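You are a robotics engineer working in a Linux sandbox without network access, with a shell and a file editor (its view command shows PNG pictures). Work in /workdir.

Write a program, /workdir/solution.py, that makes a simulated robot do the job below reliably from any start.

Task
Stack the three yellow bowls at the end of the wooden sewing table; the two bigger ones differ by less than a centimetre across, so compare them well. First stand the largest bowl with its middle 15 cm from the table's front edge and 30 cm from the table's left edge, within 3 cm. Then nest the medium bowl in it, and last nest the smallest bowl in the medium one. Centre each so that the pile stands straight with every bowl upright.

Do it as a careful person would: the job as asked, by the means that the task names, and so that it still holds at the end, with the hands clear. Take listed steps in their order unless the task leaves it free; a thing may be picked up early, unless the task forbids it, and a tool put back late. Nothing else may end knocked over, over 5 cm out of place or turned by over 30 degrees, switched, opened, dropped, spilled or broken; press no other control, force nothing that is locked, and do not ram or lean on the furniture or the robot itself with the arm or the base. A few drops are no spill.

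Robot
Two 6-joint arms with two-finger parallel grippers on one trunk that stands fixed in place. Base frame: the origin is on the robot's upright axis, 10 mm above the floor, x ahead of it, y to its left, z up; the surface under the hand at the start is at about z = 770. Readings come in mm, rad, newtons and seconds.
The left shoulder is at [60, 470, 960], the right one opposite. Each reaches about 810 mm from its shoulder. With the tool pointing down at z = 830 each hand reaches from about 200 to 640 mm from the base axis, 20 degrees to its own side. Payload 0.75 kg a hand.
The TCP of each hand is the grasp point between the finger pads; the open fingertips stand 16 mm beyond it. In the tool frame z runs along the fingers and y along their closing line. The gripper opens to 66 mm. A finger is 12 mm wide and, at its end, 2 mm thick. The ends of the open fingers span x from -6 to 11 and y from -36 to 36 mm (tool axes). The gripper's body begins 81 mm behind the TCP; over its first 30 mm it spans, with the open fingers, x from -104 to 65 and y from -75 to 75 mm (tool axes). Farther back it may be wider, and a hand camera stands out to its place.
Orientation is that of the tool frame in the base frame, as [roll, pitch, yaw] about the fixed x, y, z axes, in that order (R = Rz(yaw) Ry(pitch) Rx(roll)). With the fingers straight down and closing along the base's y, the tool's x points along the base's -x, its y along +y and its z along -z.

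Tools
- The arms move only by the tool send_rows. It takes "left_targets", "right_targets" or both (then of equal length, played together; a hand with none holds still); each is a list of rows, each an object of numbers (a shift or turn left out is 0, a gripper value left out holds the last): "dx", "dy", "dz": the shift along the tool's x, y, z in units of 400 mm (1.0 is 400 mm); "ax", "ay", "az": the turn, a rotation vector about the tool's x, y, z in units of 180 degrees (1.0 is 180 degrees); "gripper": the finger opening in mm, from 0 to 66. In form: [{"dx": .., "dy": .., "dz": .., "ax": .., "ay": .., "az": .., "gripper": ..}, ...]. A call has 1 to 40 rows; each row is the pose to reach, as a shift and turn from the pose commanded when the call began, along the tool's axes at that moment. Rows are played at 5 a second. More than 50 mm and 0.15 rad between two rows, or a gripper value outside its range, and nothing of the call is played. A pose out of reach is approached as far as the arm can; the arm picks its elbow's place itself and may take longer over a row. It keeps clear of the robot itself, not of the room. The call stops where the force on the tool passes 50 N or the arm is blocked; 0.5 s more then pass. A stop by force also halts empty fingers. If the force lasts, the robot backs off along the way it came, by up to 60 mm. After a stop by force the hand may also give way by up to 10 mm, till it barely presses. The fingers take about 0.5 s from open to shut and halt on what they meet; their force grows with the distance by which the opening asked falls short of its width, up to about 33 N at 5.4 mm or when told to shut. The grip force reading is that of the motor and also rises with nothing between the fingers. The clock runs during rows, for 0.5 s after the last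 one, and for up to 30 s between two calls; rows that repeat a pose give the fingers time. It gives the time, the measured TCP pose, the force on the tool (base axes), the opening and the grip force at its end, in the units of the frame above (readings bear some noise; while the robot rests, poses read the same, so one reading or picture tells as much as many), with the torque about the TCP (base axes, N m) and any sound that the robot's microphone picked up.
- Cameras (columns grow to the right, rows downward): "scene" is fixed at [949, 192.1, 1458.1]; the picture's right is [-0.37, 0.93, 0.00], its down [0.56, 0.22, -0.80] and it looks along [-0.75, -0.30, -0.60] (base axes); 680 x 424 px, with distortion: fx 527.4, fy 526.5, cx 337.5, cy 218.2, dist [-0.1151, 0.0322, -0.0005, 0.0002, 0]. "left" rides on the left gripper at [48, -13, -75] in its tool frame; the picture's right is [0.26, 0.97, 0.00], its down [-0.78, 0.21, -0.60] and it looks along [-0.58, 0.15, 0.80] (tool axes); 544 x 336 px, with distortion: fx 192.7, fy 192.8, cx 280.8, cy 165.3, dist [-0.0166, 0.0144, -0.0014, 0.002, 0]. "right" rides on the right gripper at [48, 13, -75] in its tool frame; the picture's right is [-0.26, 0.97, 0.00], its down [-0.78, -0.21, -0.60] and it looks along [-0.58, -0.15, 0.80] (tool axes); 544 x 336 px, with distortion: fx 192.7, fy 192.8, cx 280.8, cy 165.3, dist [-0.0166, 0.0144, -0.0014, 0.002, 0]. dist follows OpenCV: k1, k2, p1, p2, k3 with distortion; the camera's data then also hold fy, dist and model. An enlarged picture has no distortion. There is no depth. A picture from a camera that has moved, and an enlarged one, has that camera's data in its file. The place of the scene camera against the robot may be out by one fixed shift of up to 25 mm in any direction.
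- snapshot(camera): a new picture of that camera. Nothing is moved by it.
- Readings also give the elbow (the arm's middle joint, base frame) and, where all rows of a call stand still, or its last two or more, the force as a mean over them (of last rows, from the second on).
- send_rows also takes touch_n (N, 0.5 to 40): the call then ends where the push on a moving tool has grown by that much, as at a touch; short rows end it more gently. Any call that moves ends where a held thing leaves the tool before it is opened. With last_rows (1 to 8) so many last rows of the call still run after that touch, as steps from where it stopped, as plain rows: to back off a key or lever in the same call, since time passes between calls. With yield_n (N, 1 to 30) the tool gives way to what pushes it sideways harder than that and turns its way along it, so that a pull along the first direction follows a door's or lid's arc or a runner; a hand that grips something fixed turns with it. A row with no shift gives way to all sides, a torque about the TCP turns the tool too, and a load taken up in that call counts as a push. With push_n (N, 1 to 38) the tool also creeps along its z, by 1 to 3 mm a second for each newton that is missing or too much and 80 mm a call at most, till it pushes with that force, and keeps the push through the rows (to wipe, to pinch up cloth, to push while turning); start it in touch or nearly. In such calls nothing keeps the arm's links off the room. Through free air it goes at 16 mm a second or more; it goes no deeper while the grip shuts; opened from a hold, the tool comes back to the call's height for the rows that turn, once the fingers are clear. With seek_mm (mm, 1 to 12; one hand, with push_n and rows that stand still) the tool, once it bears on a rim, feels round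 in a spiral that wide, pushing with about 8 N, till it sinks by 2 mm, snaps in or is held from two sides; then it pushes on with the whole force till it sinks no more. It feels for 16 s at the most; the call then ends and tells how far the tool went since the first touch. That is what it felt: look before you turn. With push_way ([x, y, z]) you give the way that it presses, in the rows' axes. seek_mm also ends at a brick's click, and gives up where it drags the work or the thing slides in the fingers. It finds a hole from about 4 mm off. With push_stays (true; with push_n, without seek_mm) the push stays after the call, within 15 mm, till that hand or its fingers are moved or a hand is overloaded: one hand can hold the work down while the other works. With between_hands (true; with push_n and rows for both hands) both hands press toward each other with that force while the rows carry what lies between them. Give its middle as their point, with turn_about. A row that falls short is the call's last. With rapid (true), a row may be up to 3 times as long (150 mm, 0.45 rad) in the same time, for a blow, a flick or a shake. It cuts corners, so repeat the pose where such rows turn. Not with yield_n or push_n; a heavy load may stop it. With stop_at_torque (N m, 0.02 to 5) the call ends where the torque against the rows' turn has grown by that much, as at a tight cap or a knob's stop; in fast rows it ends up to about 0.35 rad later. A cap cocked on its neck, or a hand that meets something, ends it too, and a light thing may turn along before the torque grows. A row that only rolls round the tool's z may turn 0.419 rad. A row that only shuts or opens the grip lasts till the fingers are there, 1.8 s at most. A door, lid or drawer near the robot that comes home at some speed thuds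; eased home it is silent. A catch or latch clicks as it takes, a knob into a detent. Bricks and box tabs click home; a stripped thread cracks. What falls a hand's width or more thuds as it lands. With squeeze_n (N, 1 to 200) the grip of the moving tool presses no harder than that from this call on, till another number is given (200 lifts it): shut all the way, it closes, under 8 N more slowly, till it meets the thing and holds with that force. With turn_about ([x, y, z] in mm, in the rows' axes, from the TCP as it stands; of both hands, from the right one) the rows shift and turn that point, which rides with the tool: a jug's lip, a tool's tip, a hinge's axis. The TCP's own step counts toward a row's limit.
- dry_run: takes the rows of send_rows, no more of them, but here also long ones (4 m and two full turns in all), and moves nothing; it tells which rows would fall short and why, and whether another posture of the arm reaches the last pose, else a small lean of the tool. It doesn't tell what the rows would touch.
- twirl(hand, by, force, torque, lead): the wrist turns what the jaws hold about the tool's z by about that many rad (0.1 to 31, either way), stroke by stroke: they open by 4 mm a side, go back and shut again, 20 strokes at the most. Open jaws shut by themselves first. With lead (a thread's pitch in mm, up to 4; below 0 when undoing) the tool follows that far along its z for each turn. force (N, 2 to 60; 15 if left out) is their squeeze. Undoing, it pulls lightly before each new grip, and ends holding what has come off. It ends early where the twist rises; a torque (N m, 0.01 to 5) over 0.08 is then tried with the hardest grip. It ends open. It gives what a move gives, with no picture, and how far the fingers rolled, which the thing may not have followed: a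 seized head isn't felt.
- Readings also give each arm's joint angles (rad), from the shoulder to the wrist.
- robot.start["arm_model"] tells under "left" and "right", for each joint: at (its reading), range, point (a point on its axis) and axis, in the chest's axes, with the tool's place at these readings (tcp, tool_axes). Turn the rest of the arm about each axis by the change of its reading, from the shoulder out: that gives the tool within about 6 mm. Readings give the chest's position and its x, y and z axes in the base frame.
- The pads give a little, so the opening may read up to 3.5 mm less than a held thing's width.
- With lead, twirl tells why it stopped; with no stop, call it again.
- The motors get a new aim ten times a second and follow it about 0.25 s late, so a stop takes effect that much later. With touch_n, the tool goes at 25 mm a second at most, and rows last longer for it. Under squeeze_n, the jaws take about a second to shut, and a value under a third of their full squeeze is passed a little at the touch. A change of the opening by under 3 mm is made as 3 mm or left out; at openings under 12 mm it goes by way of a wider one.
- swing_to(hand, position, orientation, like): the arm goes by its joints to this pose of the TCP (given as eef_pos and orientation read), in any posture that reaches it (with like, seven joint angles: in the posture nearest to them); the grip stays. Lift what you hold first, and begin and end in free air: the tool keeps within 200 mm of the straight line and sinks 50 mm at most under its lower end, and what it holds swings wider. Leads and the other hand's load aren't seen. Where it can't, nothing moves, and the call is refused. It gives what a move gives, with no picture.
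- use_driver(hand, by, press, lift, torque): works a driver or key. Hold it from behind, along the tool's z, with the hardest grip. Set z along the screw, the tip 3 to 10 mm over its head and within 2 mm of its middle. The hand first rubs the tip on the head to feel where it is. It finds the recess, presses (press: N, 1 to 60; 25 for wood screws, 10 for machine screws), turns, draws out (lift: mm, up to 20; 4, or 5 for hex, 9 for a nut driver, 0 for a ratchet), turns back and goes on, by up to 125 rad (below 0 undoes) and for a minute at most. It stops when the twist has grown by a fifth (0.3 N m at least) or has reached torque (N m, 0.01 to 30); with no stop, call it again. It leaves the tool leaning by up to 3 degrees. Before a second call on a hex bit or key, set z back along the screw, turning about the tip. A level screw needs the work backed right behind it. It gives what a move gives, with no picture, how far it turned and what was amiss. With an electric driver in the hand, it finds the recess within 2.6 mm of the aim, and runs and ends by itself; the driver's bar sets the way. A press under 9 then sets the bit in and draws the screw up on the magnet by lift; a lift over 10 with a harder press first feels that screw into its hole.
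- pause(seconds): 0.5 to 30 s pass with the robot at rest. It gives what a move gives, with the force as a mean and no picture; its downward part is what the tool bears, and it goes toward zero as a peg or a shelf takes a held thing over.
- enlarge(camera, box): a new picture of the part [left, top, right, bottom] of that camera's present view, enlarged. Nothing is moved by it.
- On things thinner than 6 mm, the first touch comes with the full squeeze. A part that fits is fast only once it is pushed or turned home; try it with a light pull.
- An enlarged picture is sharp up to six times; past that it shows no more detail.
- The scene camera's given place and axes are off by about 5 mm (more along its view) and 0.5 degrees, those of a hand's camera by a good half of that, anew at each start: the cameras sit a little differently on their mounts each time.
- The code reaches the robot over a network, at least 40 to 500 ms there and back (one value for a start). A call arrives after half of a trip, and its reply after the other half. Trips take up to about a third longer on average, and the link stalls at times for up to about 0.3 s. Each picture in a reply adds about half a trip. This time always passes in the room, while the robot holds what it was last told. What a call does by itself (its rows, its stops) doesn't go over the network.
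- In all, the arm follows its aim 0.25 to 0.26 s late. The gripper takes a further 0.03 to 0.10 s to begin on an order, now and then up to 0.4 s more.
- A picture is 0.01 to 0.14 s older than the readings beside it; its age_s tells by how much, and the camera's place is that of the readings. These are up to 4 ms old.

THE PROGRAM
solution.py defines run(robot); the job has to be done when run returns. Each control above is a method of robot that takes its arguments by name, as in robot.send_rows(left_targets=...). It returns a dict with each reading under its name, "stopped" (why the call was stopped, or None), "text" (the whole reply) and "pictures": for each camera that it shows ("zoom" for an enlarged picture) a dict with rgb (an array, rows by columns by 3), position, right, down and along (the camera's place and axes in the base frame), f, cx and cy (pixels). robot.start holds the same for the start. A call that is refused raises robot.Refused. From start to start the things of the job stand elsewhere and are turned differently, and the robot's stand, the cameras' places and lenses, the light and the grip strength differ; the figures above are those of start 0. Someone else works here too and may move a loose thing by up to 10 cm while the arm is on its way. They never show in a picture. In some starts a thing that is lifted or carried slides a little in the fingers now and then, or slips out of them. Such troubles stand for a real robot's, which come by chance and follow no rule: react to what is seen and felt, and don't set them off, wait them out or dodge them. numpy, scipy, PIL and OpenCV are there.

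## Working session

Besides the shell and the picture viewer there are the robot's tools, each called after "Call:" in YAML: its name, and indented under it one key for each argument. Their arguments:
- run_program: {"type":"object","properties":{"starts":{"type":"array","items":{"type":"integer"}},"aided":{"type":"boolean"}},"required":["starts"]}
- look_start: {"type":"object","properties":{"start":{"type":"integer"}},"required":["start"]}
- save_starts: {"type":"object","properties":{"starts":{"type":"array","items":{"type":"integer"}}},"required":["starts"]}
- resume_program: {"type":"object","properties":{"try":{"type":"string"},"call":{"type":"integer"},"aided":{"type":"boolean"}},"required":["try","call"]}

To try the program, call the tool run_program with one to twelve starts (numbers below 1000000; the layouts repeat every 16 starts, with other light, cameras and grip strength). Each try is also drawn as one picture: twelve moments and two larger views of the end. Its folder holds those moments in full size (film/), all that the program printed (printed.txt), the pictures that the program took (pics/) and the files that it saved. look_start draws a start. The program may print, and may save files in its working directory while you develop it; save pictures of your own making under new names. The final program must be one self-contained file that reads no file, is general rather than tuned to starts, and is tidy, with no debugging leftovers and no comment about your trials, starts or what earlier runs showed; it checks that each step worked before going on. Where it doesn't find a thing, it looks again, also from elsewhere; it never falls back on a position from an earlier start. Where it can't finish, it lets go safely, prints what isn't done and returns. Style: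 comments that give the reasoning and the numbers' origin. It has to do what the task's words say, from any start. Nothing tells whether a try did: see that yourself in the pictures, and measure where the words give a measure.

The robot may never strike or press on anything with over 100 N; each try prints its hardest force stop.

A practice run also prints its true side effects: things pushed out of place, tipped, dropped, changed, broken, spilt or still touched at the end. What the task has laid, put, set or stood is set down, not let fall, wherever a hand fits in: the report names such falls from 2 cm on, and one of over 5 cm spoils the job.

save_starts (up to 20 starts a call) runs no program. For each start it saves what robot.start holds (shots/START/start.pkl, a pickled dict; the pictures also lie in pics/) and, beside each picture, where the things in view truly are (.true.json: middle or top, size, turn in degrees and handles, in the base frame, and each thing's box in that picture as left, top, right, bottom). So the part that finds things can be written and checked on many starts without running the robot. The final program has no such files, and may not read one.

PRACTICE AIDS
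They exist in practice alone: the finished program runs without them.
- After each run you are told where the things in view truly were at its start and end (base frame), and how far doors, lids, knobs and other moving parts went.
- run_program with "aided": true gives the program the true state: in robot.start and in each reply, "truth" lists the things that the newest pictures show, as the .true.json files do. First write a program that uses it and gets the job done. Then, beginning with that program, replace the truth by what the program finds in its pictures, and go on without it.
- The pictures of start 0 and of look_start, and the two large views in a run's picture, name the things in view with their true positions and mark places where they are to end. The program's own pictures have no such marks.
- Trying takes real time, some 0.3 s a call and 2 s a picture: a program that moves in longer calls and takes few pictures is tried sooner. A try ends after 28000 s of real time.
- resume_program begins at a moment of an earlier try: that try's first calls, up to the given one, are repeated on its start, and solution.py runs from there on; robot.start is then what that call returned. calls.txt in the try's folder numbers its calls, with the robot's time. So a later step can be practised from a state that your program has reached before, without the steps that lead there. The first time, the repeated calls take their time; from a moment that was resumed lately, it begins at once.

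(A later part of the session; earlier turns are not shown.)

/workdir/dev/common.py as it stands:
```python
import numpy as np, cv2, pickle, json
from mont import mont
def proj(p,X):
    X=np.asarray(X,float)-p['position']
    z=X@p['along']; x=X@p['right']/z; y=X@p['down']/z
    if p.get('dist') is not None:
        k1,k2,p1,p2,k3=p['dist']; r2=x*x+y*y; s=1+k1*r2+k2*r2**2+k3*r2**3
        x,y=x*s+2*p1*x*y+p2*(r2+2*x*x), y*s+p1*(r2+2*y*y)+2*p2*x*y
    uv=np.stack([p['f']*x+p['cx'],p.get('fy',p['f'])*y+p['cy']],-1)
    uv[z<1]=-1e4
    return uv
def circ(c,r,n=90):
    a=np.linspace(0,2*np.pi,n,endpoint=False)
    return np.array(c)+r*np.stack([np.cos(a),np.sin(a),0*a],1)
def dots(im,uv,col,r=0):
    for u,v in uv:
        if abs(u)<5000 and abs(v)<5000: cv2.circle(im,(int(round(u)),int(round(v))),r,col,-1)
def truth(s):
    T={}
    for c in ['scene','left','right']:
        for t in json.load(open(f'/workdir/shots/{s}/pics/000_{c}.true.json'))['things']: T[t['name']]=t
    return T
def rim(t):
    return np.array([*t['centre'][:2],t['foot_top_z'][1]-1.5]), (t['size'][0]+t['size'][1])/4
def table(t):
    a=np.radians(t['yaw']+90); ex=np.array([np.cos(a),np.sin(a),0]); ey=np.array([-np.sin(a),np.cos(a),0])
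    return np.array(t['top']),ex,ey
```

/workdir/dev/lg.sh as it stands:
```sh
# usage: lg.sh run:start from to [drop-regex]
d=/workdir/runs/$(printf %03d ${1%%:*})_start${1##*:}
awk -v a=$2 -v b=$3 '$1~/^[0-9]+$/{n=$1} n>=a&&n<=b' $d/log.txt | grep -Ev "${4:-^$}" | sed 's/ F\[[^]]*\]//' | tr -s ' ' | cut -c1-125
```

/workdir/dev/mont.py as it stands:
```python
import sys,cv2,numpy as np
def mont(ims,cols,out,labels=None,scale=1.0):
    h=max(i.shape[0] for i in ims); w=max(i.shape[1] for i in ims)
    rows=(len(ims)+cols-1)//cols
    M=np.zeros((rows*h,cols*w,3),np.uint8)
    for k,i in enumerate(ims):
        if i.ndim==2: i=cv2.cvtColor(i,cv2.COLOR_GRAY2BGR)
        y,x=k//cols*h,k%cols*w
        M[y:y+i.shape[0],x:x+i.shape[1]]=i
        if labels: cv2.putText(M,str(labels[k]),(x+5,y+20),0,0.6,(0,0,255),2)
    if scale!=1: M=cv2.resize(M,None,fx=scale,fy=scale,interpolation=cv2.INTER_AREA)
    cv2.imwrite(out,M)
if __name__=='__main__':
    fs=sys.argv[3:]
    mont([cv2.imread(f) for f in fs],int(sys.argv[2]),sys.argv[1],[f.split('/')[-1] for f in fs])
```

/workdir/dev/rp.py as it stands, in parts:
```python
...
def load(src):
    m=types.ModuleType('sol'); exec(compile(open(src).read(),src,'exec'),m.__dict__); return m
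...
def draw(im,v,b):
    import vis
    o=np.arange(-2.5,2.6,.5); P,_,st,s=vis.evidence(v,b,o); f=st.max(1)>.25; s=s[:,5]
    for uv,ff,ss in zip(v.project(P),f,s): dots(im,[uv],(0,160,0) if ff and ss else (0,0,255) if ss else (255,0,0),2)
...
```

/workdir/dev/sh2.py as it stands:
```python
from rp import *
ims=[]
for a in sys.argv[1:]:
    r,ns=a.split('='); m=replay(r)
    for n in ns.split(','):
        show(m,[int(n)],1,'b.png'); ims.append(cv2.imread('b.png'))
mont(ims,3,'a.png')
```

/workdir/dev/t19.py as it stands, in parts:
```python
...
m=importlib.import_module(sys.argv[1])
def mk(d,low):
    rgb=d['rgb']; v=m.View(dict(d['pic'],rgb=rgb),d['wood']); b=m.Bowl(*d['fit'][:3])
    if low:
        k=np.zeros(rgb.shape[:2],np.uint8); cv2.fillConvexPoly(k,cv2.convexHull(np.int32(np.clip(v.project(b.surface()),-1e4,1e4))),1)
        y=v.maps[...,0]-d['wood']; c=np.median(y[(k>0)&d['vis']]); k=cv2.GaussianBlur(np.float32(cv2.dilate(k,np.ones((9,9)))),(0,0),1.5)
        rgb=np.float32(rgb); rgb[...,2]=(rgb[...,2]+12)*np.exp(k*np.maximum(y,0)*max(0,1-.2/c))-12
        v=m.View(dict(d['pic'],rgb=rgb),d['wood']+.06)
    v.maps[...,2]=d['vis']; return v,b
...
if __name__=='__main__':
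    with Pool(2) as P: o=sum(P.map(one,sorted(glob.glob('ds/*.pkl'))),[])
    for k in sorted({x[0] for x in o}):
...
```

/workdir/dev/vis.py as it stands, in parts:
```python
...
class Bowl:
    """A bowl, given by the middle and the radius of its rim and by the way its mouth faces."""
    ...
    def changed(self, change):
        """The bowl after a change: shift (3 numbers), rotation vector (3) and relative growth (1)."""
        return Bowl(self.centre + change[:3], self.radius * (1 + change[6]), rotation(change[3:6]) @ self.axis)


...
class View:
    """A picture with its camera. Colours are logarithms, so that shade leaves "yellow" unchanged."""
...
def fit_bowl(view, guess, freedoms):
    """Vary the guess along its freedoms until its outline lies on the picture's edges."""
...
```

Call:
run_program:
  starts: [163,165,167,168,169]
  aided: true

```text
start 163: the program ran to its end; ended at 133 s after 104 calls; force stops 0; side effects: none; picture: runs/034_start163/film.png
truly, at the start (base frame, mm): large bowl middle [532.0, -122.0, 818.0], turned 95.0 degrees; medium bowl middle [394.0, 255.0, 816.0], turned 126.0 degrees; small bowl middle [368.0, -194.0, 807.0], turned -148.0 degrees; hem piece middle [621.0, 79.0, 775.0], its own corners [[711.0, 12.0, 775.0], [702.0, 150.0, 776.0], [535.0, 142.0, 775.0], [544.0, 5.0, 776.0]], 100% lying open
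truly, at the end (base frame, mm): large bowl middle [432.0, 66.0, 818.0], turned 92.0 degrees; sewing table top top [641.0, -1026.0, 774.0], turned -85.0 degrees; medium bowl middle [432.0, 66.0, 825.0], turned 118.0 degrees; small bowl middle [434.0, 68.0, 821.0], turned 170.0 degrees; pattern weight middle [661.0, -342.0, 793.0], turned 95.0 degrees
truly, parts that move: hand crank machine crank turns from 0 (shut) to 360 (open) degrees: 0 at the start, 0 to 0 on the way, 0 at the end; hand crank machine bobbin drawer slides from 0 (shut) to 55 (open) mm: 0 at the start, 0 to 0 on the way, 0 at the end; hand crank machine foot lever turns from 0 (shut) to 50 (open) degrees: 0 at the start, 0 to 0 on the way, 0 at the end; hand crank machine presser foot slides from 0 (shut) to 13 (open) mm: 0 at the start, 0 to 0 on the way, 0 at the end
SURVEY goal [437.1  63.6 767.5] radii [73.2 70.  54. ] shift [  9.7   0.3 -15.2]
Done: the three bowls stand nested at their place.

start 165: the program ran to its end; ended at 157 s after 105 calls; force stops 0; side effects: none; picture: runs/034_start165/film.png
truly, at the start (base frame, mm): large bowl middle [487.0, -152.0, 834.0], turned 91.0 degrees; sewing table top top [534.0, -1061.0, 788.0], turned -89.0 degrees; medium bowl middle [377.0, 230.0, 832.0], turned 109.0 degrees; small bowl middle [322.0, -202.0, 822.0], turned -104.0 degrees; hem piece middle [590.0, 43.0, 789.0], its own corners [[675.0, -30.0, 789.0], [676.0, 108.0, 789.0], [509.0, 112.0, 789.0], [508.0, -25.0, 790.0]], 100% lying open; marking chalk middle [579.0, -161.0, 792.0], turned -129.0 degrees
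truly, at the end (base frame, mm): large bowl middle [409.0, 32.0, 834.0], turned 94.0 degrees; sewing table top top [534.0, -1061.0, 788.0], turned -89.0 degrees; medium bowl middle [409.0, 31.0, 841.0], turned 94.0 degrees; small bowl middle [410.0, 34.0, 837.0], turned -139.0 degrees; pattern weight middle [602.0, -380.0, 807.0], turned 91.0 degrees; pattern weight middle [621.0, -319.0, 807.0], turned 91.0 degrees; tracing sheet middle [625.0, -539.0, 789.0], its own corners [[716.0, -608.0, 788.0], [713.0, -468.0, 788.0], [533.0, -471.0, 788.0], [536.0, -611.0, 789.0]], 100% lying open; pattern weight middle [599.0, -260.0, 807.0], turned 91.0 degrees; coat button middle [599.0, -219.0, 790.0], turned -65.0 degrees
truly, parts that move: hand crank machine crank turns from 0 (shut) to 360 (open) degrees: 0 at the start, 0 to 0 on the way, 0 at the end; hand crank machine bobbin drawer slides from 0 (shut) to 55 (open) mm: 0 at the start, 0 to 0 on the way, 0 at the end; hand crank machine needle bar slides from 0 (shut) to 24 (open) mm: 0 at the start, 0 to 0 on the way, 0 at the end
SURVEY goal [406.4  31.9 788.9] radii [75.8 72.3 57.6] shift [-3.2 -4.3 -6.1]
Done: the three bowls stand nested at their place.

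start 167: the program ran to its end; ended at 207 s after 143 calls; force stops 0; side effects: none; picture: runs/034_start167/film.png
truly, at the start (base frame, mm): large bowl middle [466.0, -230.0, 818.0], turned 91.0 degrees; medium bowl middle [355.0, 153.0, 816.0], turned -83.0 degrees; small bowl middle [302.0, -246.0, 806.0], turned -70.0 degrees; marking chalk middle [557.0, -239.0, 777.0], turned -130.0 degrees; pattern weight middle [578.0, -339.0, 792.0], turned 91.0 degrees; coat button middle [577.0, -298.0, 775.0], turned 115.0 degrees; pattern weight middle [599.0, -398.0, 792.0], turned 91.0 degrees; pattern weight middle [580.0, -459.0, 792.0], turned 91.0 degrees; hand crank machine crank middle [798.0, -339.0, 979.0], turned to 0.0 degrees (shut 0.0, open 360.0); hem piece middle [569.0, -36.0, 773.0], its own corners [[654.0, -109.0, 773.0], [655.0, 29.0, 774.0], [488.0, 33.0, 774.0], [487.0, -104.0, 774.0]], 100% lying open
truly, at the end (base frame, mm): large bowl middle [394.0, -40.0, 818.0], turned 90.0 degrees; sewing table top top [511.0, -1140.0, 773.0], turned -89.0 degrees; medium bowl middle [394.0, -40.0, 825.0], turned -90.0 degrees; small bowl middle [396.0, -37.0, 821.0], turned -116.0 degrees; pattern weight middle [580.0, -459.0, 792.0], turned 91.0 degrees; pattern weight middle [578.0, -339.0, 792.0], turned 91.0 degrees; pattern weight middle [599.0, -398.0, 792.0], turned 91.0 degrees; coat button middle [577.0, -298.0, 775.0], turned 115.0 degrees; marking chalk middle [557.0, -239.0, 777.0], turned -130.0 degrees; tracing sheet middle [602.0, -618.0, 773.0], its own corners [[694.0, -687.0, 773.0], [691.0, -547.0, 773.0], [511.0, -550.0, 773.0], [514.0, -690.0, 773.0]], 100% lying open
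truly, parts that move: hand crank machine crank turns from 0 (shut) to 360 (open) degrees: 0 at the start, 0 to 0 on the way, 0 at the end; hand crank machine bobbin drawer slides from 0 (shut) to 55 (open) mm: 0 at the start, 0 to 0 on the way, 0 at the end
SURVEY goal [381.8 -47.2 775.1] radii [76.  71.8 57.7] shift [  7.6   4.8 -18.1]
Setback: the bowl has slid toward the fingertips.
Setback: the bowl is not in the fingers.
Done: the three bowls stand nested at their place.

start 168: the program ran to its end; ended at 412 s after 241 calls; force stops 0; side effects: none; picture: runs/034_start168/film.png
truly, at the start (base frame, mm): large bowl middle [512.0, -182.0, 821.0], turned 84.0 degrees; sewing table top top [445.0, -1090.0, 775.0], turned -96.0 degrees; medium bowl middle [476.0, 222.0, 819.0], turned -68.0 degrees; small bowl middle [365.0, -146.0, 809.0], turned 84.0 degrees; hem piece middle [638.0, -2.0, 775.0], its own corners [[713.0, -85.0, 776.0], [732.0, 52.0, 776.0], [567.0, 77.0, 776.0], [548.0, -60.0, 777.0]], 100% lying open; marking chalk middle [601.0, -202.0, 779.0], turned -137.0 degrees
truly, at the end (base frame, mm): large bowl middle [446.0, 4.0, 821.0], turned 81.0 degrees; sewing table top top [445.0, -1090.0, 775.0], turned -96.0 degrees; medium bowl middle [450.0, 14.0, 850.0], turned -71.0 degrees; small bowl middle [365.0, -146.0, 809.0], turned 84.0 degrees; pattern weight middle [597.0, -423.0, 794.0], turned 84.0 degrees; pattern weight middle [623.0, -365.0, 794.0], turned 84.0 degrees; tracing sheet middle [600.0, -584.0, 775.0], its own corners [[682.0, -663.0, 775.0], [696.0, -524.0, 775.0], [518.0, -505.0, 775.0], [503.0, -644.0, 776.0]], 100% lying open; pattern weight middle [610.0, -303.0, 794.0], turned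 84.0 degrees; coat button middle [614.0, -263.0, 777.0], turned 107.0 degrees
truly, parts that move: hand crank machine crank turns from 0 (shut) to 360 (open) degrees: 0 at the start, 0 to 0 on the way, 0 at the end; hand crank machine bobbin drawer slides from 0 (shut) to 55 (open) mm: 0 at the start, 0 to 0 on the way, 0 at the end; light pad key slides from 0 (shut) to 3 (open) mm: -0 at the start, -0 to -0 on the way, -0 at the end; hand crank machine needle bar slides from 0 (shut) to 24 (open) mm: 0 at the start, 0 to 0 on the way, 0 at the end; hand crank machine feed dog slides from -3 (shut) to 3 (open) mm: 0 at the start, 0 to 0 on the way, 0 at the end; hand crank machine foot lever turns from 0 (shut) to 50 (open) degrees: 0 at the start, 0 to 0 on the way, 0 at the end; hand crank machine presser foot slides from 0 (shut) to 13 (open) mm: 0 at the start, 0 to 0 on the way, 0 at the end
SURVEY goal [447.4  16.5 782.8] radii [75.2 71.6 57. ] shift [ 4.1  1.5 -8.3]
Setback: the bowl is not where it was seen last.
Setback: the bowl is not in the fingers.
Setback: a bowl is wedged askew in another, and would drag that along.
Setback: a bowl was tipped.
Setback: a bowl was tipped.
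Setback: a bowl was tipped.
Setback: the left arm fell short (no reason given).
Setback: a bowl was tipped.
Setback: a bowl was tipped.
Not done: a bowl lies on its side, and the pile is not finished.

start 169: the program ran to its end; ended at 251 s after 192 calls; force stops 0; side effects: none; picture: runs/034_start169/film.png
truly, at the start (base frame, mm): large bowl middle [463.0, -224.0, 833.0], turned 84.0 degrees; sewing table top top [395.0, -1132.0, 788.0], turned -96.0 degrees; medium bowl middle [418.0, 176.0, 831.0], turned 27.0 degrees; small bowl middle [307.0, -180.0, 822.0], turned -178.0 degrees; marking chalk middle [552.0, -244.0, 792.0], turned -137.0 degrees; hem piece middle [589.0, -44.0, 789.0], its own corners [[664.0, -126.0, 789.0], [683.0, 10.0, 789.0], [518.0, 35.0, 789.0], [499.0, -101.0, 790.0]], 100% lying open; coat button middle [564.0, -305.0, 790.0], turned 107.0 degrees; pattern weight middle [560.0, -345.0, 807.0], turned 84.0 degrees
truly, at the end (base frame, mm): large bowl middle [402.0, -24.0, 833.0], turned 168.0 degrees; sewing table top top [395.0, -1132.0, 788.0], turned -96.0 degrees; medium bowl middle [402.0, -24.0, 840.0], turned -34.0 degrees; small bowl middle [400.0, -26.0, 836.0], turned 144.0 degrees; pattern weight middle [547.0, -464.0, 807.0], turned 84.0 degrees; pattern weight middle [574.0, -407.0, 807.0], turned 84.0 degrees; pattern weight middle [560.0, -345.0, 807.0], turned 84.0 degrees; coat button middle [564.0, -305.0, 790.0], turned 107.0 degrees; tracing sheet middle [550.0, -625.0, 789.0], its own corners [[632.0, -705.0, 788.0], [647.0, -565.0, 788.0], [468.0, -546.0, 788.0], [453.0, -685.0, 789.0]], 100% lying open; marking chalk middle [552.0, -244.0, 792.0], turned -137.0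 degrees
truly, parts that move: hand crank machine crank turns from 0 (shut) to 360 (open) degrees: 0 at the start, 0 to 0 on the way, 0 at the end; presser feet drawer slides from 0 (shut) to 328 (open) mm: 27.4 at the start, 27.4 to 27.4 on the way, 27.4 at the end; hand crank machine bobbin drawer slides from 0 (shut) to 55 (open) mm: 0 at the start, 0 to 0 on the way, 0 at the end; light pad key slides from 0 (shut) to 3 (open) mm: -0 at the start, -0 to -0 on the way, -0 at the end; hand crank machine foot lever turns from 0 (shut) to 50 (open) degrees: 0 at the start, 0 to 0 on the way, 0 at the end; hand crank machine presser foot slides from 0 (shut) to 13 (open) mm: 0 at the start, 0 to 0 on the way, 0 at the end
SURVEY goal [396.9 -21.6 784.7] radii [75.1 72.  57.1] shift [14.   2.4  8. ]
Setback: the bowl has slid toward the fingertips.
Setback: the bowl is not in the fingers.
Done: the three bowls stand nested at their place.
```

```bash
cd /workdir/dev && python3 summ.py 34; for s in 165 167 169; do sh lg.sh 34:$s 4 26 'park|overview|survey<|TRUE|stock' | grep -vE "close_up.* [ms] err"; done
```

```text
163: L/M 1.046 goal(2,5) pile (-1,9) (3,10) (1,7) fall m13/5° s9/4° end 7 (0,0) (3,0) 
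165: L/M 1.048 goal(2,-4) pile (3,-2) (5,-6) (5,-5) fall m13/4° s9/5° end 7 (1,1) (2,1) 
167: L/M 1.058 goal(4,-2) pile (85,-182) (6,-1) (12,-1) (12,2) fall m14/6° s7/6° end 12 (0,1) (4,1) ['bowl has slid toward the finge', 'bowl is not in the fingers.']
168: L/M 1.050 goal(1,-2) pile (-2,-6) fall end 13 (11,22) (170,0) ['bowl is not where it was seen ', 'bowl is not in the fingers.', 'Setback: a bowl is wedged aske', 'Setback: a bowl was tipped.', 'Setback: a bowl was tipped.', 'Setback: a bowl was tipped.', 'left arm fell short (no reason', 'Setback: a bowl was tipped.', 'Setback: a bowl was tipped.', 'Not done: a bowl lies on its s']
169: L/M 1.043 goal(-3,4) pile (60,-206) (-13,2) (-4,2) (-5,0) (0,4) (0,3) fall l23/2° l16/2° l14/2° m12/6° s16/5° end 3 (0,0) (3,0) ['bowl has slid toward the finge', 'bowl is not in the fingers.']
 4 fit close_up [ 481.7 -140.5 871.9] R77.9 tilt [0. 0.] d [ 0.7 0.1 -8.4] m1.00 s1.00 l err [-5.3 11.5 -7.3]
 4 fit close_up [ 481.6 -140.5 871.7] R77.7 tilt [0. 0.] d [-0.1 -0.1 -0.2] m1.00 s1.00 l err [-5.4 11.5 -7.4]
 8 fit seek [ 317.6 -195.3 847.7] R59.0 tilt [0.3 1. ] d [ 2.7 -3.7 -2. ] m0.99 s1.00
 11 fit seek [375.6 217.2 859.3] R74.0 tilt [ 1.4 -0.4] d [ 4.9 -33. -8.1] m0.96 s0.88
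 18 fit close_up [ 481.6 -140.6 871.8] R77.8 tilt [0. 0.] d [ 0.7 0.1 -8.6] m1.00 s1.00 l err [-5.4 11.4 -7.3]
 18 fit close_up [ 481.6 -140.5 871.7] R77.7 tilt [0. 0.] d [-0. 0.1 -0.2] m1.00 s1.00 l err [-5.4 11.5 -7.4]
 20 fit seek [370.6 250.1 867.4] R74.0 tilt [0. 0.] d [0. 0. 0.] m0.00 s0.00
 20 fit seek [ 488.6 -141.9 866. ] R77.7 tilt [2.3 0.3] d [ 7.1 -1.3 -5.7] m0.95 s0.62
 20 fit seek [ 317.6 -195.3 847.7] R59.0 tilt [0.3 1. ] d [ 2.7 -3.7 -2. ] m0.99 s1.00
 20 fit seek [375.6 217.2 859.3] R74.0 tilt [ 1.4 -0.4] d [ 4.9 -33. -8.1] m0.96 s0.88
 20 fit seek [ 481.6 -140.5 871.7] R77.7 tilt [0. 0.] d [0. 0. 0.] m0.00 s0.00
 20 fit seek [ 286.6 -210.1 839.9] R59.0 tilt [-1.7 -2.1] d [-28.3 -18.4 -9.7] m0.82 s0.77
 20 fit seek [378.2 220.8 854.7] R74.0 tilt [ 0.7 -0.2] d [ 7.6 -29.3 -12.7] m1.00 s1.00
 20 fit seek [ 457.4 -176. 868.7] R77.7 tilt [-0.9 -1.3] d [-24.2 -35.5 -3. ] m0.83 s1.00
 20 fit seek [ 283.1 -233.2 830.6] R59.0 tilt [ 0.2 -0.1] d [-31.8 -41.6 -19.1] m0.85 s1.00
 20 fit seek [375.7 215.5 851.2] R74.0 tilt [1.3 2.5] d [ 5.1 -34.7 -16.2] m0.94 s1.00
 20 fit seek [ 453.6 -180.1 868.4] R77.7 tilt [-1.6 -0.8] d [-28. -39.6 -3.3] m0.83 s1.00
 20 fit seek [ 280.2 -237.5 831.1] R59.0 tilt [-0.5 -0.4] d [-34.7 -45.8 -18.6] m0.80 s1.00
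 corner goal [405.5 32.1 788.9] 310
 corner goal [405.4 31. 788.9] 380
 corner goal [409.5 33.2 788.9] 197
SURVEY goal [406.4 31.9 788.9] radii [75.8 72.3 57.6] shift [-3.2 -4.3 -6.1]
 23 fit close_up [ 487.2 -152. 878.5] R75.9 tilt [0. 0.] d [ 0.7 -0. -8.3] m1.00 s1.00 l err [0.2 0. 0.4]
 23 fit close_up [ 487.2 -152. 878.3] R75.8 tilt [0. 0.] d [-0. -0. -0.2] m1.00 s1.00 l err [0.2 0. 0.4]
 5 fit close_up [ 445.5 -250. 871.7] R77.7 tilt [0. 0.] d [ 1. 1.1 -8.3] m0.88 s1.00 l err [-20.5 -20. 8.6]
 5 fit close_up [ 445.5 -250. 871.5] R77.6 tilt [0. 0.] d [-0. -0. -0.1] m0.91 s1.00 l err [-20.5 -20. 8.5]
 8 fit seek [ 311.8 -247.4 838.1] R58.9 tilt [0.2 2.1] d [ 32.1 17.2 -11.4] m0.87 s1.00
 11 fit seek [365.2 157.2 844.1] R73.3 tilt [ 0.3 -2.6] d [ 27. 15.4 -22.4] m0.95 s0.84
 19 fit close_up [ 445.7 -250. 871.7] R77.7 tilt [0. 0.] d [ 1.2 0.9 -8.4] m0.89 s1.00 l err [-20.3 -20. 8.6]
 19 fit close_up [ 445.5 -250.2 871.4] R77.5 tilt [0. 0.] d [-0.3 -0.2 -0.3] m0.89 s1.00 l err [-20.5 -20.2 8.4]
 20 fit seek [338.2 141.9 866.5] R73.3 tilt [0. 0.] d [0. 0. 0.] m0.00 s0.00
 20 fit seek [ 482.4 -238.1 859. ] R77.6 tilt [1.4 1.3] d [ 36.9 11.9 -12.6] m0.98 s0.54
 20 fit seek [ 311.8 -247.4 838.1] R58.9 tilt [0.2 2.1] d [ 32.1 17.2 -11.4] m0.87 s1.00
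 20 fit seek [365.2 157.2 844.1] R73.3 tilt [ 0.3 -2.6] d [ 27. 15.4 -22.4] m0.95 s0.84
 20 fit seek [ 461.5 -229.2 836. ] R77.6 tilt [-1.7 -5.7] d [ 15.9 20.9 -35.5] m0.94 s0.49
 20 fit seek [ 279.7 -264.6 849.5] R58.9 tilt [0. 0.] d [0. 0. 0.] m0.00 s0.00
 20 fit seek [370.5 158.9 844. ] R73.3 tilt [ 0.4 -0.2] d [ 32.3 17. -22.5] m1.00 s1.00
 20 fit seek [ 484.2 -231.3 849.2] R77.6 tilt [-3.3 -3.1] d [ 38.6 18.8 -22.3] m0.85 s1.00
 20 fit seek [ 318.9 -263.1 805.3] R58.9 tilt [-2.2 -2.4] d [ 39.3 1.5 -44.1] m0.90 s1.00
 20 fit seek [373.5 159. 843. ] R73.3 tilt [ 1.3 -0.3] d [ 35.3 17.1 -23.5] m0.98 s0.89
 20 fit seek [ 486.6 -237. 844.8] R77.6 tilt [-4.4 -3.2] d [ 41. 13.1 -26.8] m0.74 s1.00
 20 fit seek [ 319.2 -262.5 805.2] R58.9 tilt [-2.1 -2.6] d [ 39.6 2.1 -44.3] m0.79 s1.00
 corner goal [381.7 -48. 775.1] 435
 corner goal [380.9 -46.1 775.1] 433
 corner goal [386. -47.9 775.1] 115
SURVEY goal [381.8 -47.2 775.1] radii [76. 71.8 57.7] shift [ 7.6 4.8 -18.1]
 24 fit close_up [ 461.3 -232.8 864.9] R76.1 tilt [0. 0.] d [ 1. 1.1 -8.1] m0.91 s1.00 l err [-4.7 -2.8 2.7]
 24 fit close_up [ 461.3 -232.9 864.7] R75.9 tilt [0. 0.] d [-0.1 -0.1 -0.2] m0.93 s1.00 l err [-4.7 -2.9 2.6]
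 6 fit close_up [ 446.9 -221.8 868.6] R75.1 tilt [0. 0.] d [-0.1 1.6 -7.5] m0.94 s1.00 l err [-16.1 2.2 -7.9]
 6 fit close_up [ 446.9 -221.9 868.4] R74.9 tilt [0. 0.] d [-0.1 -0.1 -0.2] m0.93 s1.00 l err [-16.1 2.1 -8.1]
 9 fit seek [ 465.3 -241.6 868.9] R74.9 tilt [1.3 2.5] d [ 18.5 -19.7 0.6] m0.99 s0.84
 12 fit seek [410.3 176.1 868.6] R71.8 tilt [3.6 1.6] d [ 8.5 -0.4 3.9] m1.00 s0.92
 21 fit close_up [ 446.9 -221.8 868.6] R75.1 tilt [0. 0.] d [-0.2 1.6 -7.6] m0.94 s1.00 l err [-16.1 2.2 -8. ]
 21 fit close_up [ 446.9 -221.9 868.4] R74.9 tilt [0. 0.] d [-0.1 -0.1 -0.2] m0.94 s1.00 l err [-16.1 2.1 -8.1]
 22 fit seek [444.6 156.6 849. ] R71.8 tilt [2.2 2.3] d [ 42.8 -20. -15.7] m0.93 s0.44
 22 fit seek [ 311.4 -190.7 846.2] R56.9 tilt [0. 2.5] d [ 20.5 -12.8 -1. ] m0.97 s0.72
 22 fit seek [ 465.3 -241.6 868.9] R74.9 tilt [1.3 2.5] d [ 18.5 -19.7 0.6] m0.99 s0.84
 22 fit seek [410.3 176.1 868.6] R71.8 tilt [3.6 1.6] d [ 8.5 -0.4 3.9] m1.00 s0.92
 22 fit seek [ 307.8 -179.3 867.3] R56.9 tilt [1.3 0.5] d [16.9 -1.5 20.1] m0.91 s0.57
 22 fit seek [ 319.8 -216.4 855.8] R74.9 tilt [-3.4 -1.7] d [-127. 5.5 -12.5] m0.71 s0.48
 22 fit seek [416.5 172.4 867.3] R71.8 tilt [1.3 0.6] d [14.6 -4.1 2.6] m0.99 s0.99
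 22 fit seek [ 300.6 -191.4 850.8] R56.9 tilt [ 0.4 -0.1] d [ 9.7 -13.5 3.6] m0.95 s1.00
 22 fit seek [ 457. -229.1 879.8] R74.9 tilt [-0.5 -0.4] d [10.1 -7.2 11.4] m0.84 s1.00
 22 fit seek [415.8 171. 868.4] R71.8 tilt [1.1 0.7] d [14. -5.6 3.7] m0.96 s0.78
 22 fit seek [ 301.6 -195.5 849.5] R56.9 tilt [0.7 0.4] d [ 10.7 -17.6 2.4] m0.88 s1.00
 22 fit seek [ 458.3 -233. 878.1] R74.9 tilt [-0. -0.1] d [ 11.4 -11.1 9.7] m0.78 s1.00
 corner goal [396.7 -22.9 784.7] 410
 corner goal [397.1 -19.1 784.7] 376
 corner goal [397.5 -35.3 784.7] 30
SURVEY goal [396.9 -21.6 784.7] radii [75.1 72. 57.1] shift [14. 2.4 8. ]
```

```bash
cd /workdir/dev && F() { sh lg.sh $1 $2 $3 "$4" | awk '!(/inspect_load/ && n++%2)' | sed -e 's/ R[0-9.]* / /' -e 's/ d \[[^]]*\]//' | cut -c1-112; }; F 34:168 68 92 'park|close_up|seek'; echo; F 34:169 30 100 'park|close_up|seek|release|pick<stand n1[0-9]'
```

```text
 68 t73 l pick<nest n5 at [383 274 869] err [ 0. -0.2 -0.4] w4.4 
 69 t74 l pick<nest n5 at [381 274 897] err [-1.6 0.1 -2.3] w4.4 
 TRUE m [414 215 845] tilt 1 foot 802 71.5
 70 fit inspect_load [416. 215.1 899.4] tilt [ 0.5 -1.2] m0.98 s0.54 m err [ 1.6 1. 12.9]
 depth 20
 71 t77 l carry_low<nest n9 at [507 183 895] err [ 2.6 2.2 -2.3] w3.4 
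 TRUE m [567 147 841] tilt 4 foot 798 71.5
 72 fit inspect_load [563.6 145.8 898.9] tilt [-0.7 -1. ] m0.94 s0.56 m err [-3. -0.5 16.4]
 depth 19
 73 t79 l nest<step n6 at [506 183 971] err [-0.9 -0.2 -6. ] w3.4 
 74 t81 l nest<step n9 at [411 62 987] err [ 1.7 -1.1 10.1] w0.0 stopped in row 9 (left hand): the held thing le
Setback: the bowl is not in the fingers.
 TRUE l [446 4 821] tilt 0 foot 776 75.5
 TRUE m [450 14 850] tilt 22 foot 806 71.5
 88 t107 l examine<_e n26 at [ 416 43 1037] err [ 3.7 0.6 -15.2] w66.0 
 90 fit examine [447.2 18.3 884.6] axis [10.5 78. 61.7] m0.92 s1.00
 stock [([447, 18], 73.4, 0, True)]
Setback: a bowl is wedged askew in another, and would drag that along.

 30 t37 r pick<stand n9 at [ 373 -276 977] err [-0.2 -3.2 -3.2] w43.9 
 32 t40 r pick<stand n7 at [ 396 -270 902] err [-1. 2.9 -0.3] w43.9 
 33 fit sight [ 464.2 -231.2 874.7] tilt [0.2 0.9] m0.94 s0.77 l err [ 1. -7.8 -1.9]
 34 t42 r pick<stand n5 at [ 404 -269 865] err [ 1.5 -2.2 -0.1] w43.9 
 35 fit sight [ 462.8 -230.5 875.6] tilt [ 0.4 -0.3] m0.91 s0.68 l err [-0.6 -6.3 -1. ]
 36 t43 r settle<pick n2 at [ 402 -267 865] err [-0.2 -0.7 -0.6] w43.9 
 37 t45 r pick<stand n5 at [ 401 -267 865] err [-0.6 -0.1 0.1] w4.1 
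 38 t46 r pick<stand n5 at [ 401 -267 891] err [-0.3 -0.4 -4.4] w4.1 
 TRUE l [ 463 -235 860] tilt 2 foot 815 74.0
 39 fit inspect_load [ 461.1 -227.7 900.2] tilt [-0.8 -0.5] m0.45 s0.48 l err [-1.3 7.6 -3.4]
 depth 5
Setback: the bowl has slid toward the fingertips.
 40 t48 r put_back<run n2 at [ 400 -267 887] err [-0.6 0.3 1.8] w4.1 
 TRUE l [ 462 -235 856] tilt 2 foot 811 74.0
 TRUE l [ 462 -233 833] tilt 0 foot 788 74.0
 stock [([460, -232], 75.1, 0, False), ([415, 177], 71.9, 0, False), ([304, -178], 57.1, 0, False)]
 51 t61 r pick<stand n9 at [ 373 -284 977] err [ 0.3 -2.5 -2.9] w43.7 
 53 t63 r pick<stand n7 at [ 396 -281 905] err [-1.4 0.7 -0.4] w43.7 
 54 fit sight [ 463.9 -240.4 876.1] tilt [0.1 0.7] m0.97 s0.80 l err [ 1.9 -7.9 -0.5]
 55 t65 r pick<stand n5 at [ 404 -277 867] err [ 1.4 -1.6 0.2] w43.7 
 56 fit sight [ 462.9 -239.4 874.9] tilt [ 1.5 -0.5] m0.88 s0.75 l err [-0.2 -6. -1.7]
 57 t68 r pick<stand n5 at [ 404 -277 867] err [-0.3 0.2 -0.4] w3.9 
 58 t69 r pick<stand n5 at [ 402 -278 891] err [-1.1 -1. -5.3] w3.9 
 TRUE l [ 457 -236 856] tilt 1 foot 811 74.0
 59 fit inspect_load [ 463.7 -241.3 892.9] tilt [0.8 1.6] m0.83 s0.50 l err [ 6. -6.5 -6.7]
 depth 19
 60 t73 r carry_low<stand n11 at [361 -88 905] err [ 2.7 -0.9 2.2] w3.9 
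 TRUE l [394 -26 874] tilt 1 foot 829 74.0
 61 fit inspect_load [403. -32. 912.7] tilt [-1.4 -1.8] m0.82 s0.47 l err [10.1 -4.6 -4.8]
 depth 21
 62 t74 r settle<stand n4 at [357 -87 879] err [-1.2 -0.7 0.6] w3.9 
 63 t76 r stand<step n3 at [357 -86 868] err [-1. -0.1 -1.2] w3.9 
 TRUE l [390 -25 834] tilt 2 foot 789 74.0
 TRUE l [389 -25 833] tilt 0 foot 788 74.0
 stock [([386, -24], 75.6, 0, False), ([415, 177], 72.0, 0, False), ([304, -178], 57.0, 0, False)]
 76 t94 r pick<stand n6 at [319 -60 906] err [-2.6 0.7 1.2] w43.9 
 77 fit sight [394.3 -33.2 876.1] tilt [-0.1 -0.3] m0.92 s0.77 l err [ 5.4 -7.9 -0.5]
 78 t96 r pick<stand n6 at [329 -58 865] err [ 1.1 -0.1 -1.4] w43.9 
 79 fit sight [392. -32.2 874.8] tilt [-0.6 -0. ] m0.96 s0.64 l err [ 3.5 -7.2 -1.8]
 80 t98 r pick<stand n5 at [329 -58 865] err [ 0.2 -0.5 -0.2] w3.5 
 81 t100 r pick<stand n2 at [329 -59 866] err [-0.2 -0.9 -7.1] w3.5 
 TRUE l [388 -32 833] tilt 0 foot 788 74.0
 82 fit inspect_load [396.6 -42.3 873. ] tilt [-0.4 -0.1] m0.84 s0.39 l err [ 8.9 -10.2 -3.5]
 depth 23
 83 t106 r carry_low<stand n25 at [354 -82 874] err [-1.8 -1.4 -2.1] w3.5 
 TRUE l [391 -24 843] tilt 1 foot 798 74.0
 84 fit inspect_load [401. -28.9 874.4] tilt [1. 1.3] m0.78 s0.43 l err [ 9.2 -5.8 -12.2]
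 depth 18
 85 t107 r settle<stand n2 at [356 -82 880] err [-1.1 0.6 -1. ] w3.5 
 86 t108 r stand<step n3 at [358 -82 878] err [1. 0.8 6.2] w3.5 
 TRUE l [397 -24 849] tilt 2 foot 804 74.0
 TRUE l [398 -25 833] tilt 0 foot 788 74.0
 stock [([394, -24], 75.6, 0, False), ([415, 177], 72.0, 0, False), ([304, -178], 57.1, 0, False)]
 97 t123 l pick<nest n10 at [340 242 981] err [ 1.4 1.3 -1.9] w43.9 
 99 t126 l pick<nest n6 at [358 229 910] err [ 0.2 -1. 0.5] w43.9 
 100 fit sight [418.6 180.6 874.8] tilt [ 0.3 -0.4] m0.97 s0.82 m err [0.4 4.9 2. ]
```

```bash
cd /workdir/dev && python3 sh2.py 34:169=39,61,84 | tail -3; cp a.png b.png; python3 sh2.py 34:168=78,89,72 | tail -3; python3 -c "
import cv2,numpy as np
cv2.imwrite('a.png',cv2.resize(np.vstack([cv2.imread('b.png'),cv2.imread('a.png')]),None,fx=.9,fy=.9,interpolation=cv2.INTER_AREA))"; sh lg.sh 34:169 39 39 | grep fit; cat ds3.py
```

```text
 39 fit inspect_load [ 461.1 -227.7 900.2] R75.1 tilt [-0.8 -0.5] d [-2.1 3.5 4.1] m0.45 s0.48 l err [-1.3 7.6 -3.4]
 39 fit inspect_load [ 469.1 -236.6 878.1] R75.1 tilt [1.4 1.3] d [ 3.2 -6.8 -5.4] m0.47 s0.53 l err [ 5. -2.5 -25.5]
# data set of hand and zoom fits, for trying changes to the edge evidence
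from rp import *
from multiprocessing import Pool
import os
def one(r):
    open(f'/tmp/s{r}.py','w').write(open(rundir(r)+'/solution.py').read().replace('FITS.append(dict(','FITS.append(dict(vis=view.maps[...,2]>.5,')); m=replay(r,f'/tmp/s{r}.py'); out=[]; last=None
    B=lambda b:(b.centre,b.radius,b.axis,b.match,b.score,b.seen)
    for f in m.FITS:
        v=f['view']
        if f['who'] not in('sight','inspect_load','nest','close_up') or (f['who']=='close_up' and f['n']>50): continue
        out.append(dict(r=r,n=f['n'],who=f['who'],rgb=v.rgb,vis=f['vis'],pic=dict(position=f['pos'],right=f['axes'][0],down=f['axes'][1],along=f['axes'][2],f=v.focal[0],fy=v.focal[1],cx=v.middle[0],cy=v.middle[1],dist=v.distortion),wood=v.wood,guess=B(f['guess']),fit=B(f['fit']),fr=f['freedoms'],T=f['T']))
    pickle.dump(out,open(f'ds/{r}.pkl','wb'))
os.makedirs('ds',exist_ok=True)
with Pool(2) as P: P.map(one,sys.argv[1:])Traceback (most recent call last):
  File "<string>", line 3, in <module>
    cv2.imwrite('a.png',cv2.resize(np.vstack([cv2.imread('b.png'),cv2.imread('a.png')]),None,fx=.9,fy=.9,interpolation=cv2.INTER_AREA))
                                   ~~~~~~~~~^^^^^^^^^^^^^^^^^^^^^^^^^^^^^^^^^^^^^^^^^^^
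    return _nx.concatenate(arrs, 0, dtype=dtype, casting=casting)
           ~~~~~~~~~~~~~~~^^^^^^^^^^^^^^^^^^^^^^^^^^^^^^^^^^^^^^^
ValueError: all the input array dimensions except for the concatenation axis must match exactly, but along dimension 1, the array at index 0 has size 544 and the array at index 1 has size 1632
```

View /workdir/dev/a.png

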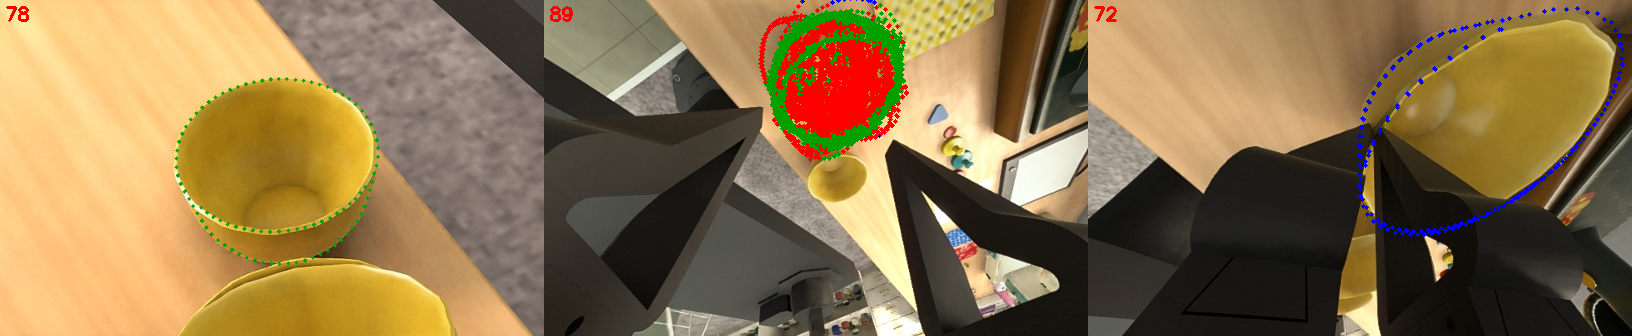

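```bash
cd /workdir/dev && python3 ds3.py 30:19 30:21 30:30 30:83 30:92 34:163 34:165 34:167 34:168 34:169; ls ds | tr '\n' ' '; cat > sd.py <<'E'
import pickle,sys,cv2,numpy as np,vis
from rp import draw,mont
ims=[];labs=[]
for a in sys.argv[1:]:
    r,ns=a.split('='); D=pickle.load(open(f'ds/{r}.pkl','rb'))
    for n in ns.split(','):
        d=max([d for d in D if d['n']==int(n) and d['who']!='nest'],key=lambda d:d['fit'][4])
        v=vis.View(dict(d['pic'],rgb=d['rgb']),d['wood']); v.maps[...,2]=d['vis']; im=d['rgb'][...,::-1].copy(); draw(im,v,vis.Bowl(*d['fit'][:3])); ims.append(im); labs.append(r+':'+n)
mont(ims,2,'a.png',labs)
E
python3 sd.py 34:169=35,39,61,84
```

```text
15:73.pkl 17:28.pkl 17:46.pkl 17:68.pkl 19:16.pkl 19:17.pkl 19:18.pkl 19:19.pkl 19:20.pkl 19:21.pkl 19:22.pkl 19:23.pkl 19:24.pkl 19:25.pkl 30:19.pkl 30:21.pkl 30:30.pkl 30:83.pkl 30:92.pkl 34:163.pkl 34:165.pkl 34:167.pkl 34:168.pkl 34:169.pkl 
```

View /workdir/dev/a.png

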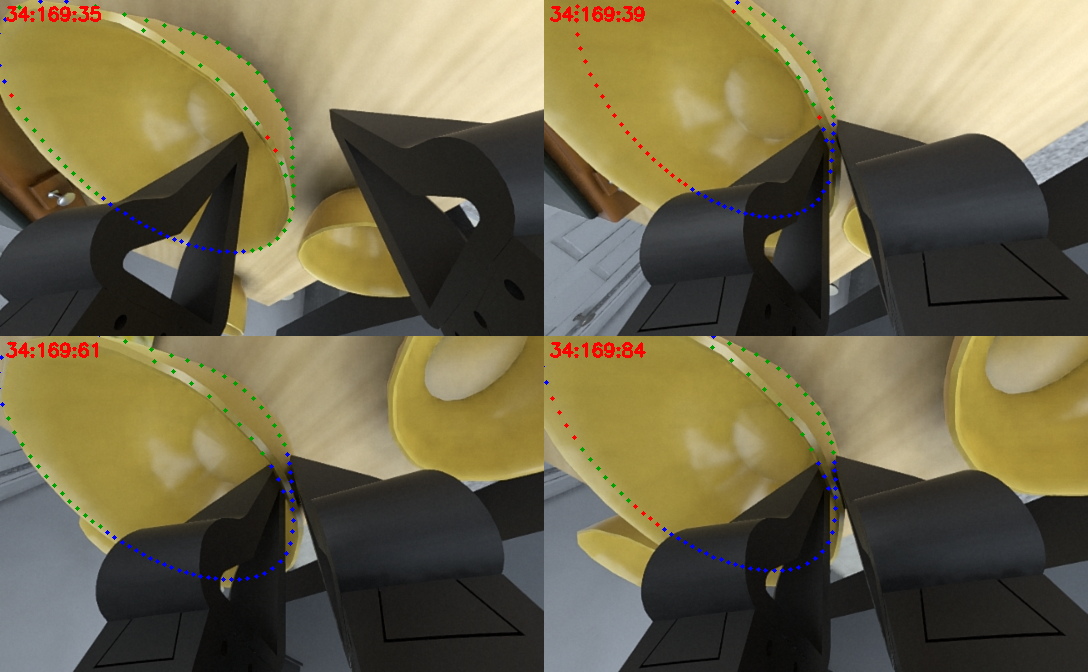

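```bash
cd /workdir/dev && cat > t30.py <<'E'
import sys; sys.argv[1:1]=['vis']
from t19 import *
VAR={'now':([0],[0,1],1,1),'sw3':([-1.3,0,1.3],[0,1],1,1),'sw2':([-1,1],[0,1],1,1),'sw2d3':([-1,1],[-.4,.3,1],1,1),'sw3d3':([-1.3,0,1.3],[-.4,.3,1],1,1),'sw3d3n':([-1.3,0,1.3],[-.4,.3,1],.67,1),'sw2x2':([-1,1],[0,1],1,2)}
def one(f):
    D=[d for d in pickle.load(open(f,'rb')) if d['who'] in('sight','inspect_load') and d['r']!='19:21']; o=[]; prev=None
    def err(x,d):
        t=min(d['T'].values(),key=lambda t:np.linalg.norm(x.middle-t['centre'])+15*abs((t['size'][0]+t['size'][1])/4-x.radius)); return x.middle-t['centre'],t
    for d in D:
        if d['who']=='sight': e0=err(m.Bowl(*d['fit'][:3]),d)[0]; k=0; continue
        if prev is None: prev=d; continue
        v,_=mk(d,0); g0,g1=m.Bowl(*prev['guess'][:3]),m.Bowl(*d['guess'][:3]); prev=None; k+=1
        for name,(sws,ds,sc,rep) in VAR.items():
            fr=np.array(d['fr']); fr[[2,5]]*=sc
            F=[m.Bowl(g0.centre+a*(g1.centre-g0.centre),g0.radius,g0.axis).changed(s*d['fr'][-1]) for s in sws for a in ds]
            x=max((m.fit_bowl(v,g,fr) for g in F),key=lambda b:b.score)
            if rep>1: x=m.fit_bowl(v,x,fr)
            e,t=err(x,d); o.append((name+' '+t['name'][0],np.linalg.norm((e-e0)[:2]),abs(e-e0)[2],x.match,k,d['r']+':'+str(d['n'])))
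    return o
with Pool(2) as P: o=sum(P.map(one,sorted(glob.glob('ds/*.pkl'))),[])
for k in sorted({x[0] for x in o}):
    X=[x for x in o if x[0]==k]; a=np.array([x[1:5] for x in X]); f=a[a[:,3]==1]
    print(f'{k:9}',len(a),'xy',np.percentile(a[:,0],[50,90,100]).round(1),'z',np.percentile(a[:,1],[50,90,100]).round(1),'first',f[:,:2].max(0).round(1),'m',a[:,2].min().round(2),X[a[:,1].argmax()][5])
E
time python3 t30.py
```

```text
now l     53 xy [ 3.   5.9 10.8] z [ 2.2  8.2 24.5] first [ 8.1 24.5] m 0.47 34:169:39
now m     91 xy [ 4.   8.9 14.6] z [ 2.2  4.6 34.9] first [11.1  7.1] m 0.48 34:169:107
now s     87 xy [ 3.4  7.  10.3] z [1.5 4.3 6.9] first [3.7 4.1] m 0.62 19:17:110
sw2 l     53 xy [ 3.3  6.4 10.8] z [ 2.2  7.5 10.3] first [8.7 8.6] m 0.67 19:17:55
sw2 m     91 xy [ 3.6  8.9 14.3] z [ 2.2  4.6 35.1] first [11.1  7.1] m 0.42 34:169:107
sw2 s     87 xy [3.5 6.8 9.3] z [1.5 4.4 7. ] first [4.4 4. ] m 0.56 19:17:110
sw2d3 l   53 xy [3.2 6.2 9.5] z [ 2.1  7.4 11.3] first [8.7 9.5] m 0.67 19:17:55
sw2d3 m   91 xy [ 3.6  8.3 16.3] z [ 2.5  5.1 38.5] first [8.3 4.6] m 0.5 34:169:107
sw2d3 s   87 xy [3.2 6.2 9.8] z [1.8 4.1 6.9] first [4.2 3.4] m 0.65 34:167:127
sw2x2 l   53 xy [2.9 5.9 8.9] z [ 2.   7.4 10.2] first [7.1 9. ] m 0.71 19:17:55
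sw2x2 m   91 xy [ 3.9  9.9 15.2] z [ 2.3  4.9 34.9] first [11.4  7.6] m 0.48 34:169:107
sw2x2 s   87 xy [3.5 7.  9.4] z [1.4 4.4 6.7] first [3.2 2.8] m 0.7 19:17:110
sw3 l     53 xy [ 3.2  6.8 10.6] z [ 2.1  7.1 10.2] first [8.3 8.3] m 0.69 19:17:55
sw3 m     91 xy [ 3.5  9.  14.6] z [ 2.6  4.6 34.9] first [11.1  7.1] m 0.48 34:169:107
sw3 s     87 xy [3.3 6.6 9.5] z [1.5 4.6 6.2] first [4.5 4.2] m 0.62 19:23:111
sw3d3 l   53 xy [3.3 6.1 9.2] z [2.3 8.  9.7] first [8.1 9.1] m 0.69 19:17:55
sw3d3 m   91 xy [ 3.6  8.9 13.1] z [ 2.4  5.7 36.3] first [11.1  7.6] m 0.46 34:169:107
sw3d3 s   87 xy [3.3 6.4 9.8] z [1.6 4.2 7.4] first [4.2 3.4] m 0.62 19:17:108
sw3d3n l  53 xy [2.8 6.6 8.7] z [2.  5.6 9.3] first [7.4 9.3] m 0.67 34:167:36
sw3d3n m  91 xy [ 4.   8.8 14.4] z [ 2.7  5.7 35. ] first [11.4  7.4] m 0.49 34:169:107
sw3d3n s  87 xy [ 3.7  6.6 10. ] z [1.4 4.4 7.4] first [4. 4.] m 0.65 34:167:127
real	1m43.160s
user	3m14.428s
sys	0m0.420s
```

```bash
cd /workdir/dev && cat > F.sh <<'E'
sh /workdir/dev/lg.sh $1 $2 $3 "$4" | awk '!(/inspect_load/ && n++%2)' | sed -e 's/ R[0-9.]* / /' -e 's/ d \[[^]]*\]//' | cut -c1-112
E
sh F.sh 34:169 102 112 'park|close_up|seek'; python3 sd.py 34:169=105,107 34:168=70,72
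```

```text
 102 fit sight [418.3 180.7 875.4] tilt [ 0.1 -0.7] m0.94 s0.74 m err [0.2 5.2 2.7]
103 t130 l pick<nest n5 at [365 225 873] err [ 0.4 -0.1 -0.4] w3.5 
104 t131 l pick<nest n5 at [365 225 899] err [-0.5 0. -3.8] w3.5 
 TRUE m [414 175 852] tilt 2 foot 809 70.25
 105 fit inspect_load [415.4 178.6 897.2] tilt [ 1.2 -1.6] m0.89 s0.56 m err [0.5 4.8 3.5]
 depth 12
106 t134 l carry_low<nest n7 at [453 160 909] err [-0.2 -0.2 -0.3] w4.8 
 TRUE m [495 118 839] tilt 15 foot 796 70.25
 107 fit inspect_load [504.7 115.1 918.3] tilt [0.2 3.3] m0.44 s0.46 m err [ 9.5 -5.3 37.6]
 depth 23
108 t136 l nest<step n5 at [453 159 970] err [-0.1 -0.5 -4.9] w5.3 
109 t138 l nest<step n9 at [412 101 982] err [50.8 63.8 4.9] w0.0 stopped in row 4 (left hand): the held thing l
Setback: the bowl is not in the fingers.
 TRUE l [391 -35 833] tilt 0 foot 788 74.0
 TRUE m [451 144 831] tilt 0 foot 788 70.25
```

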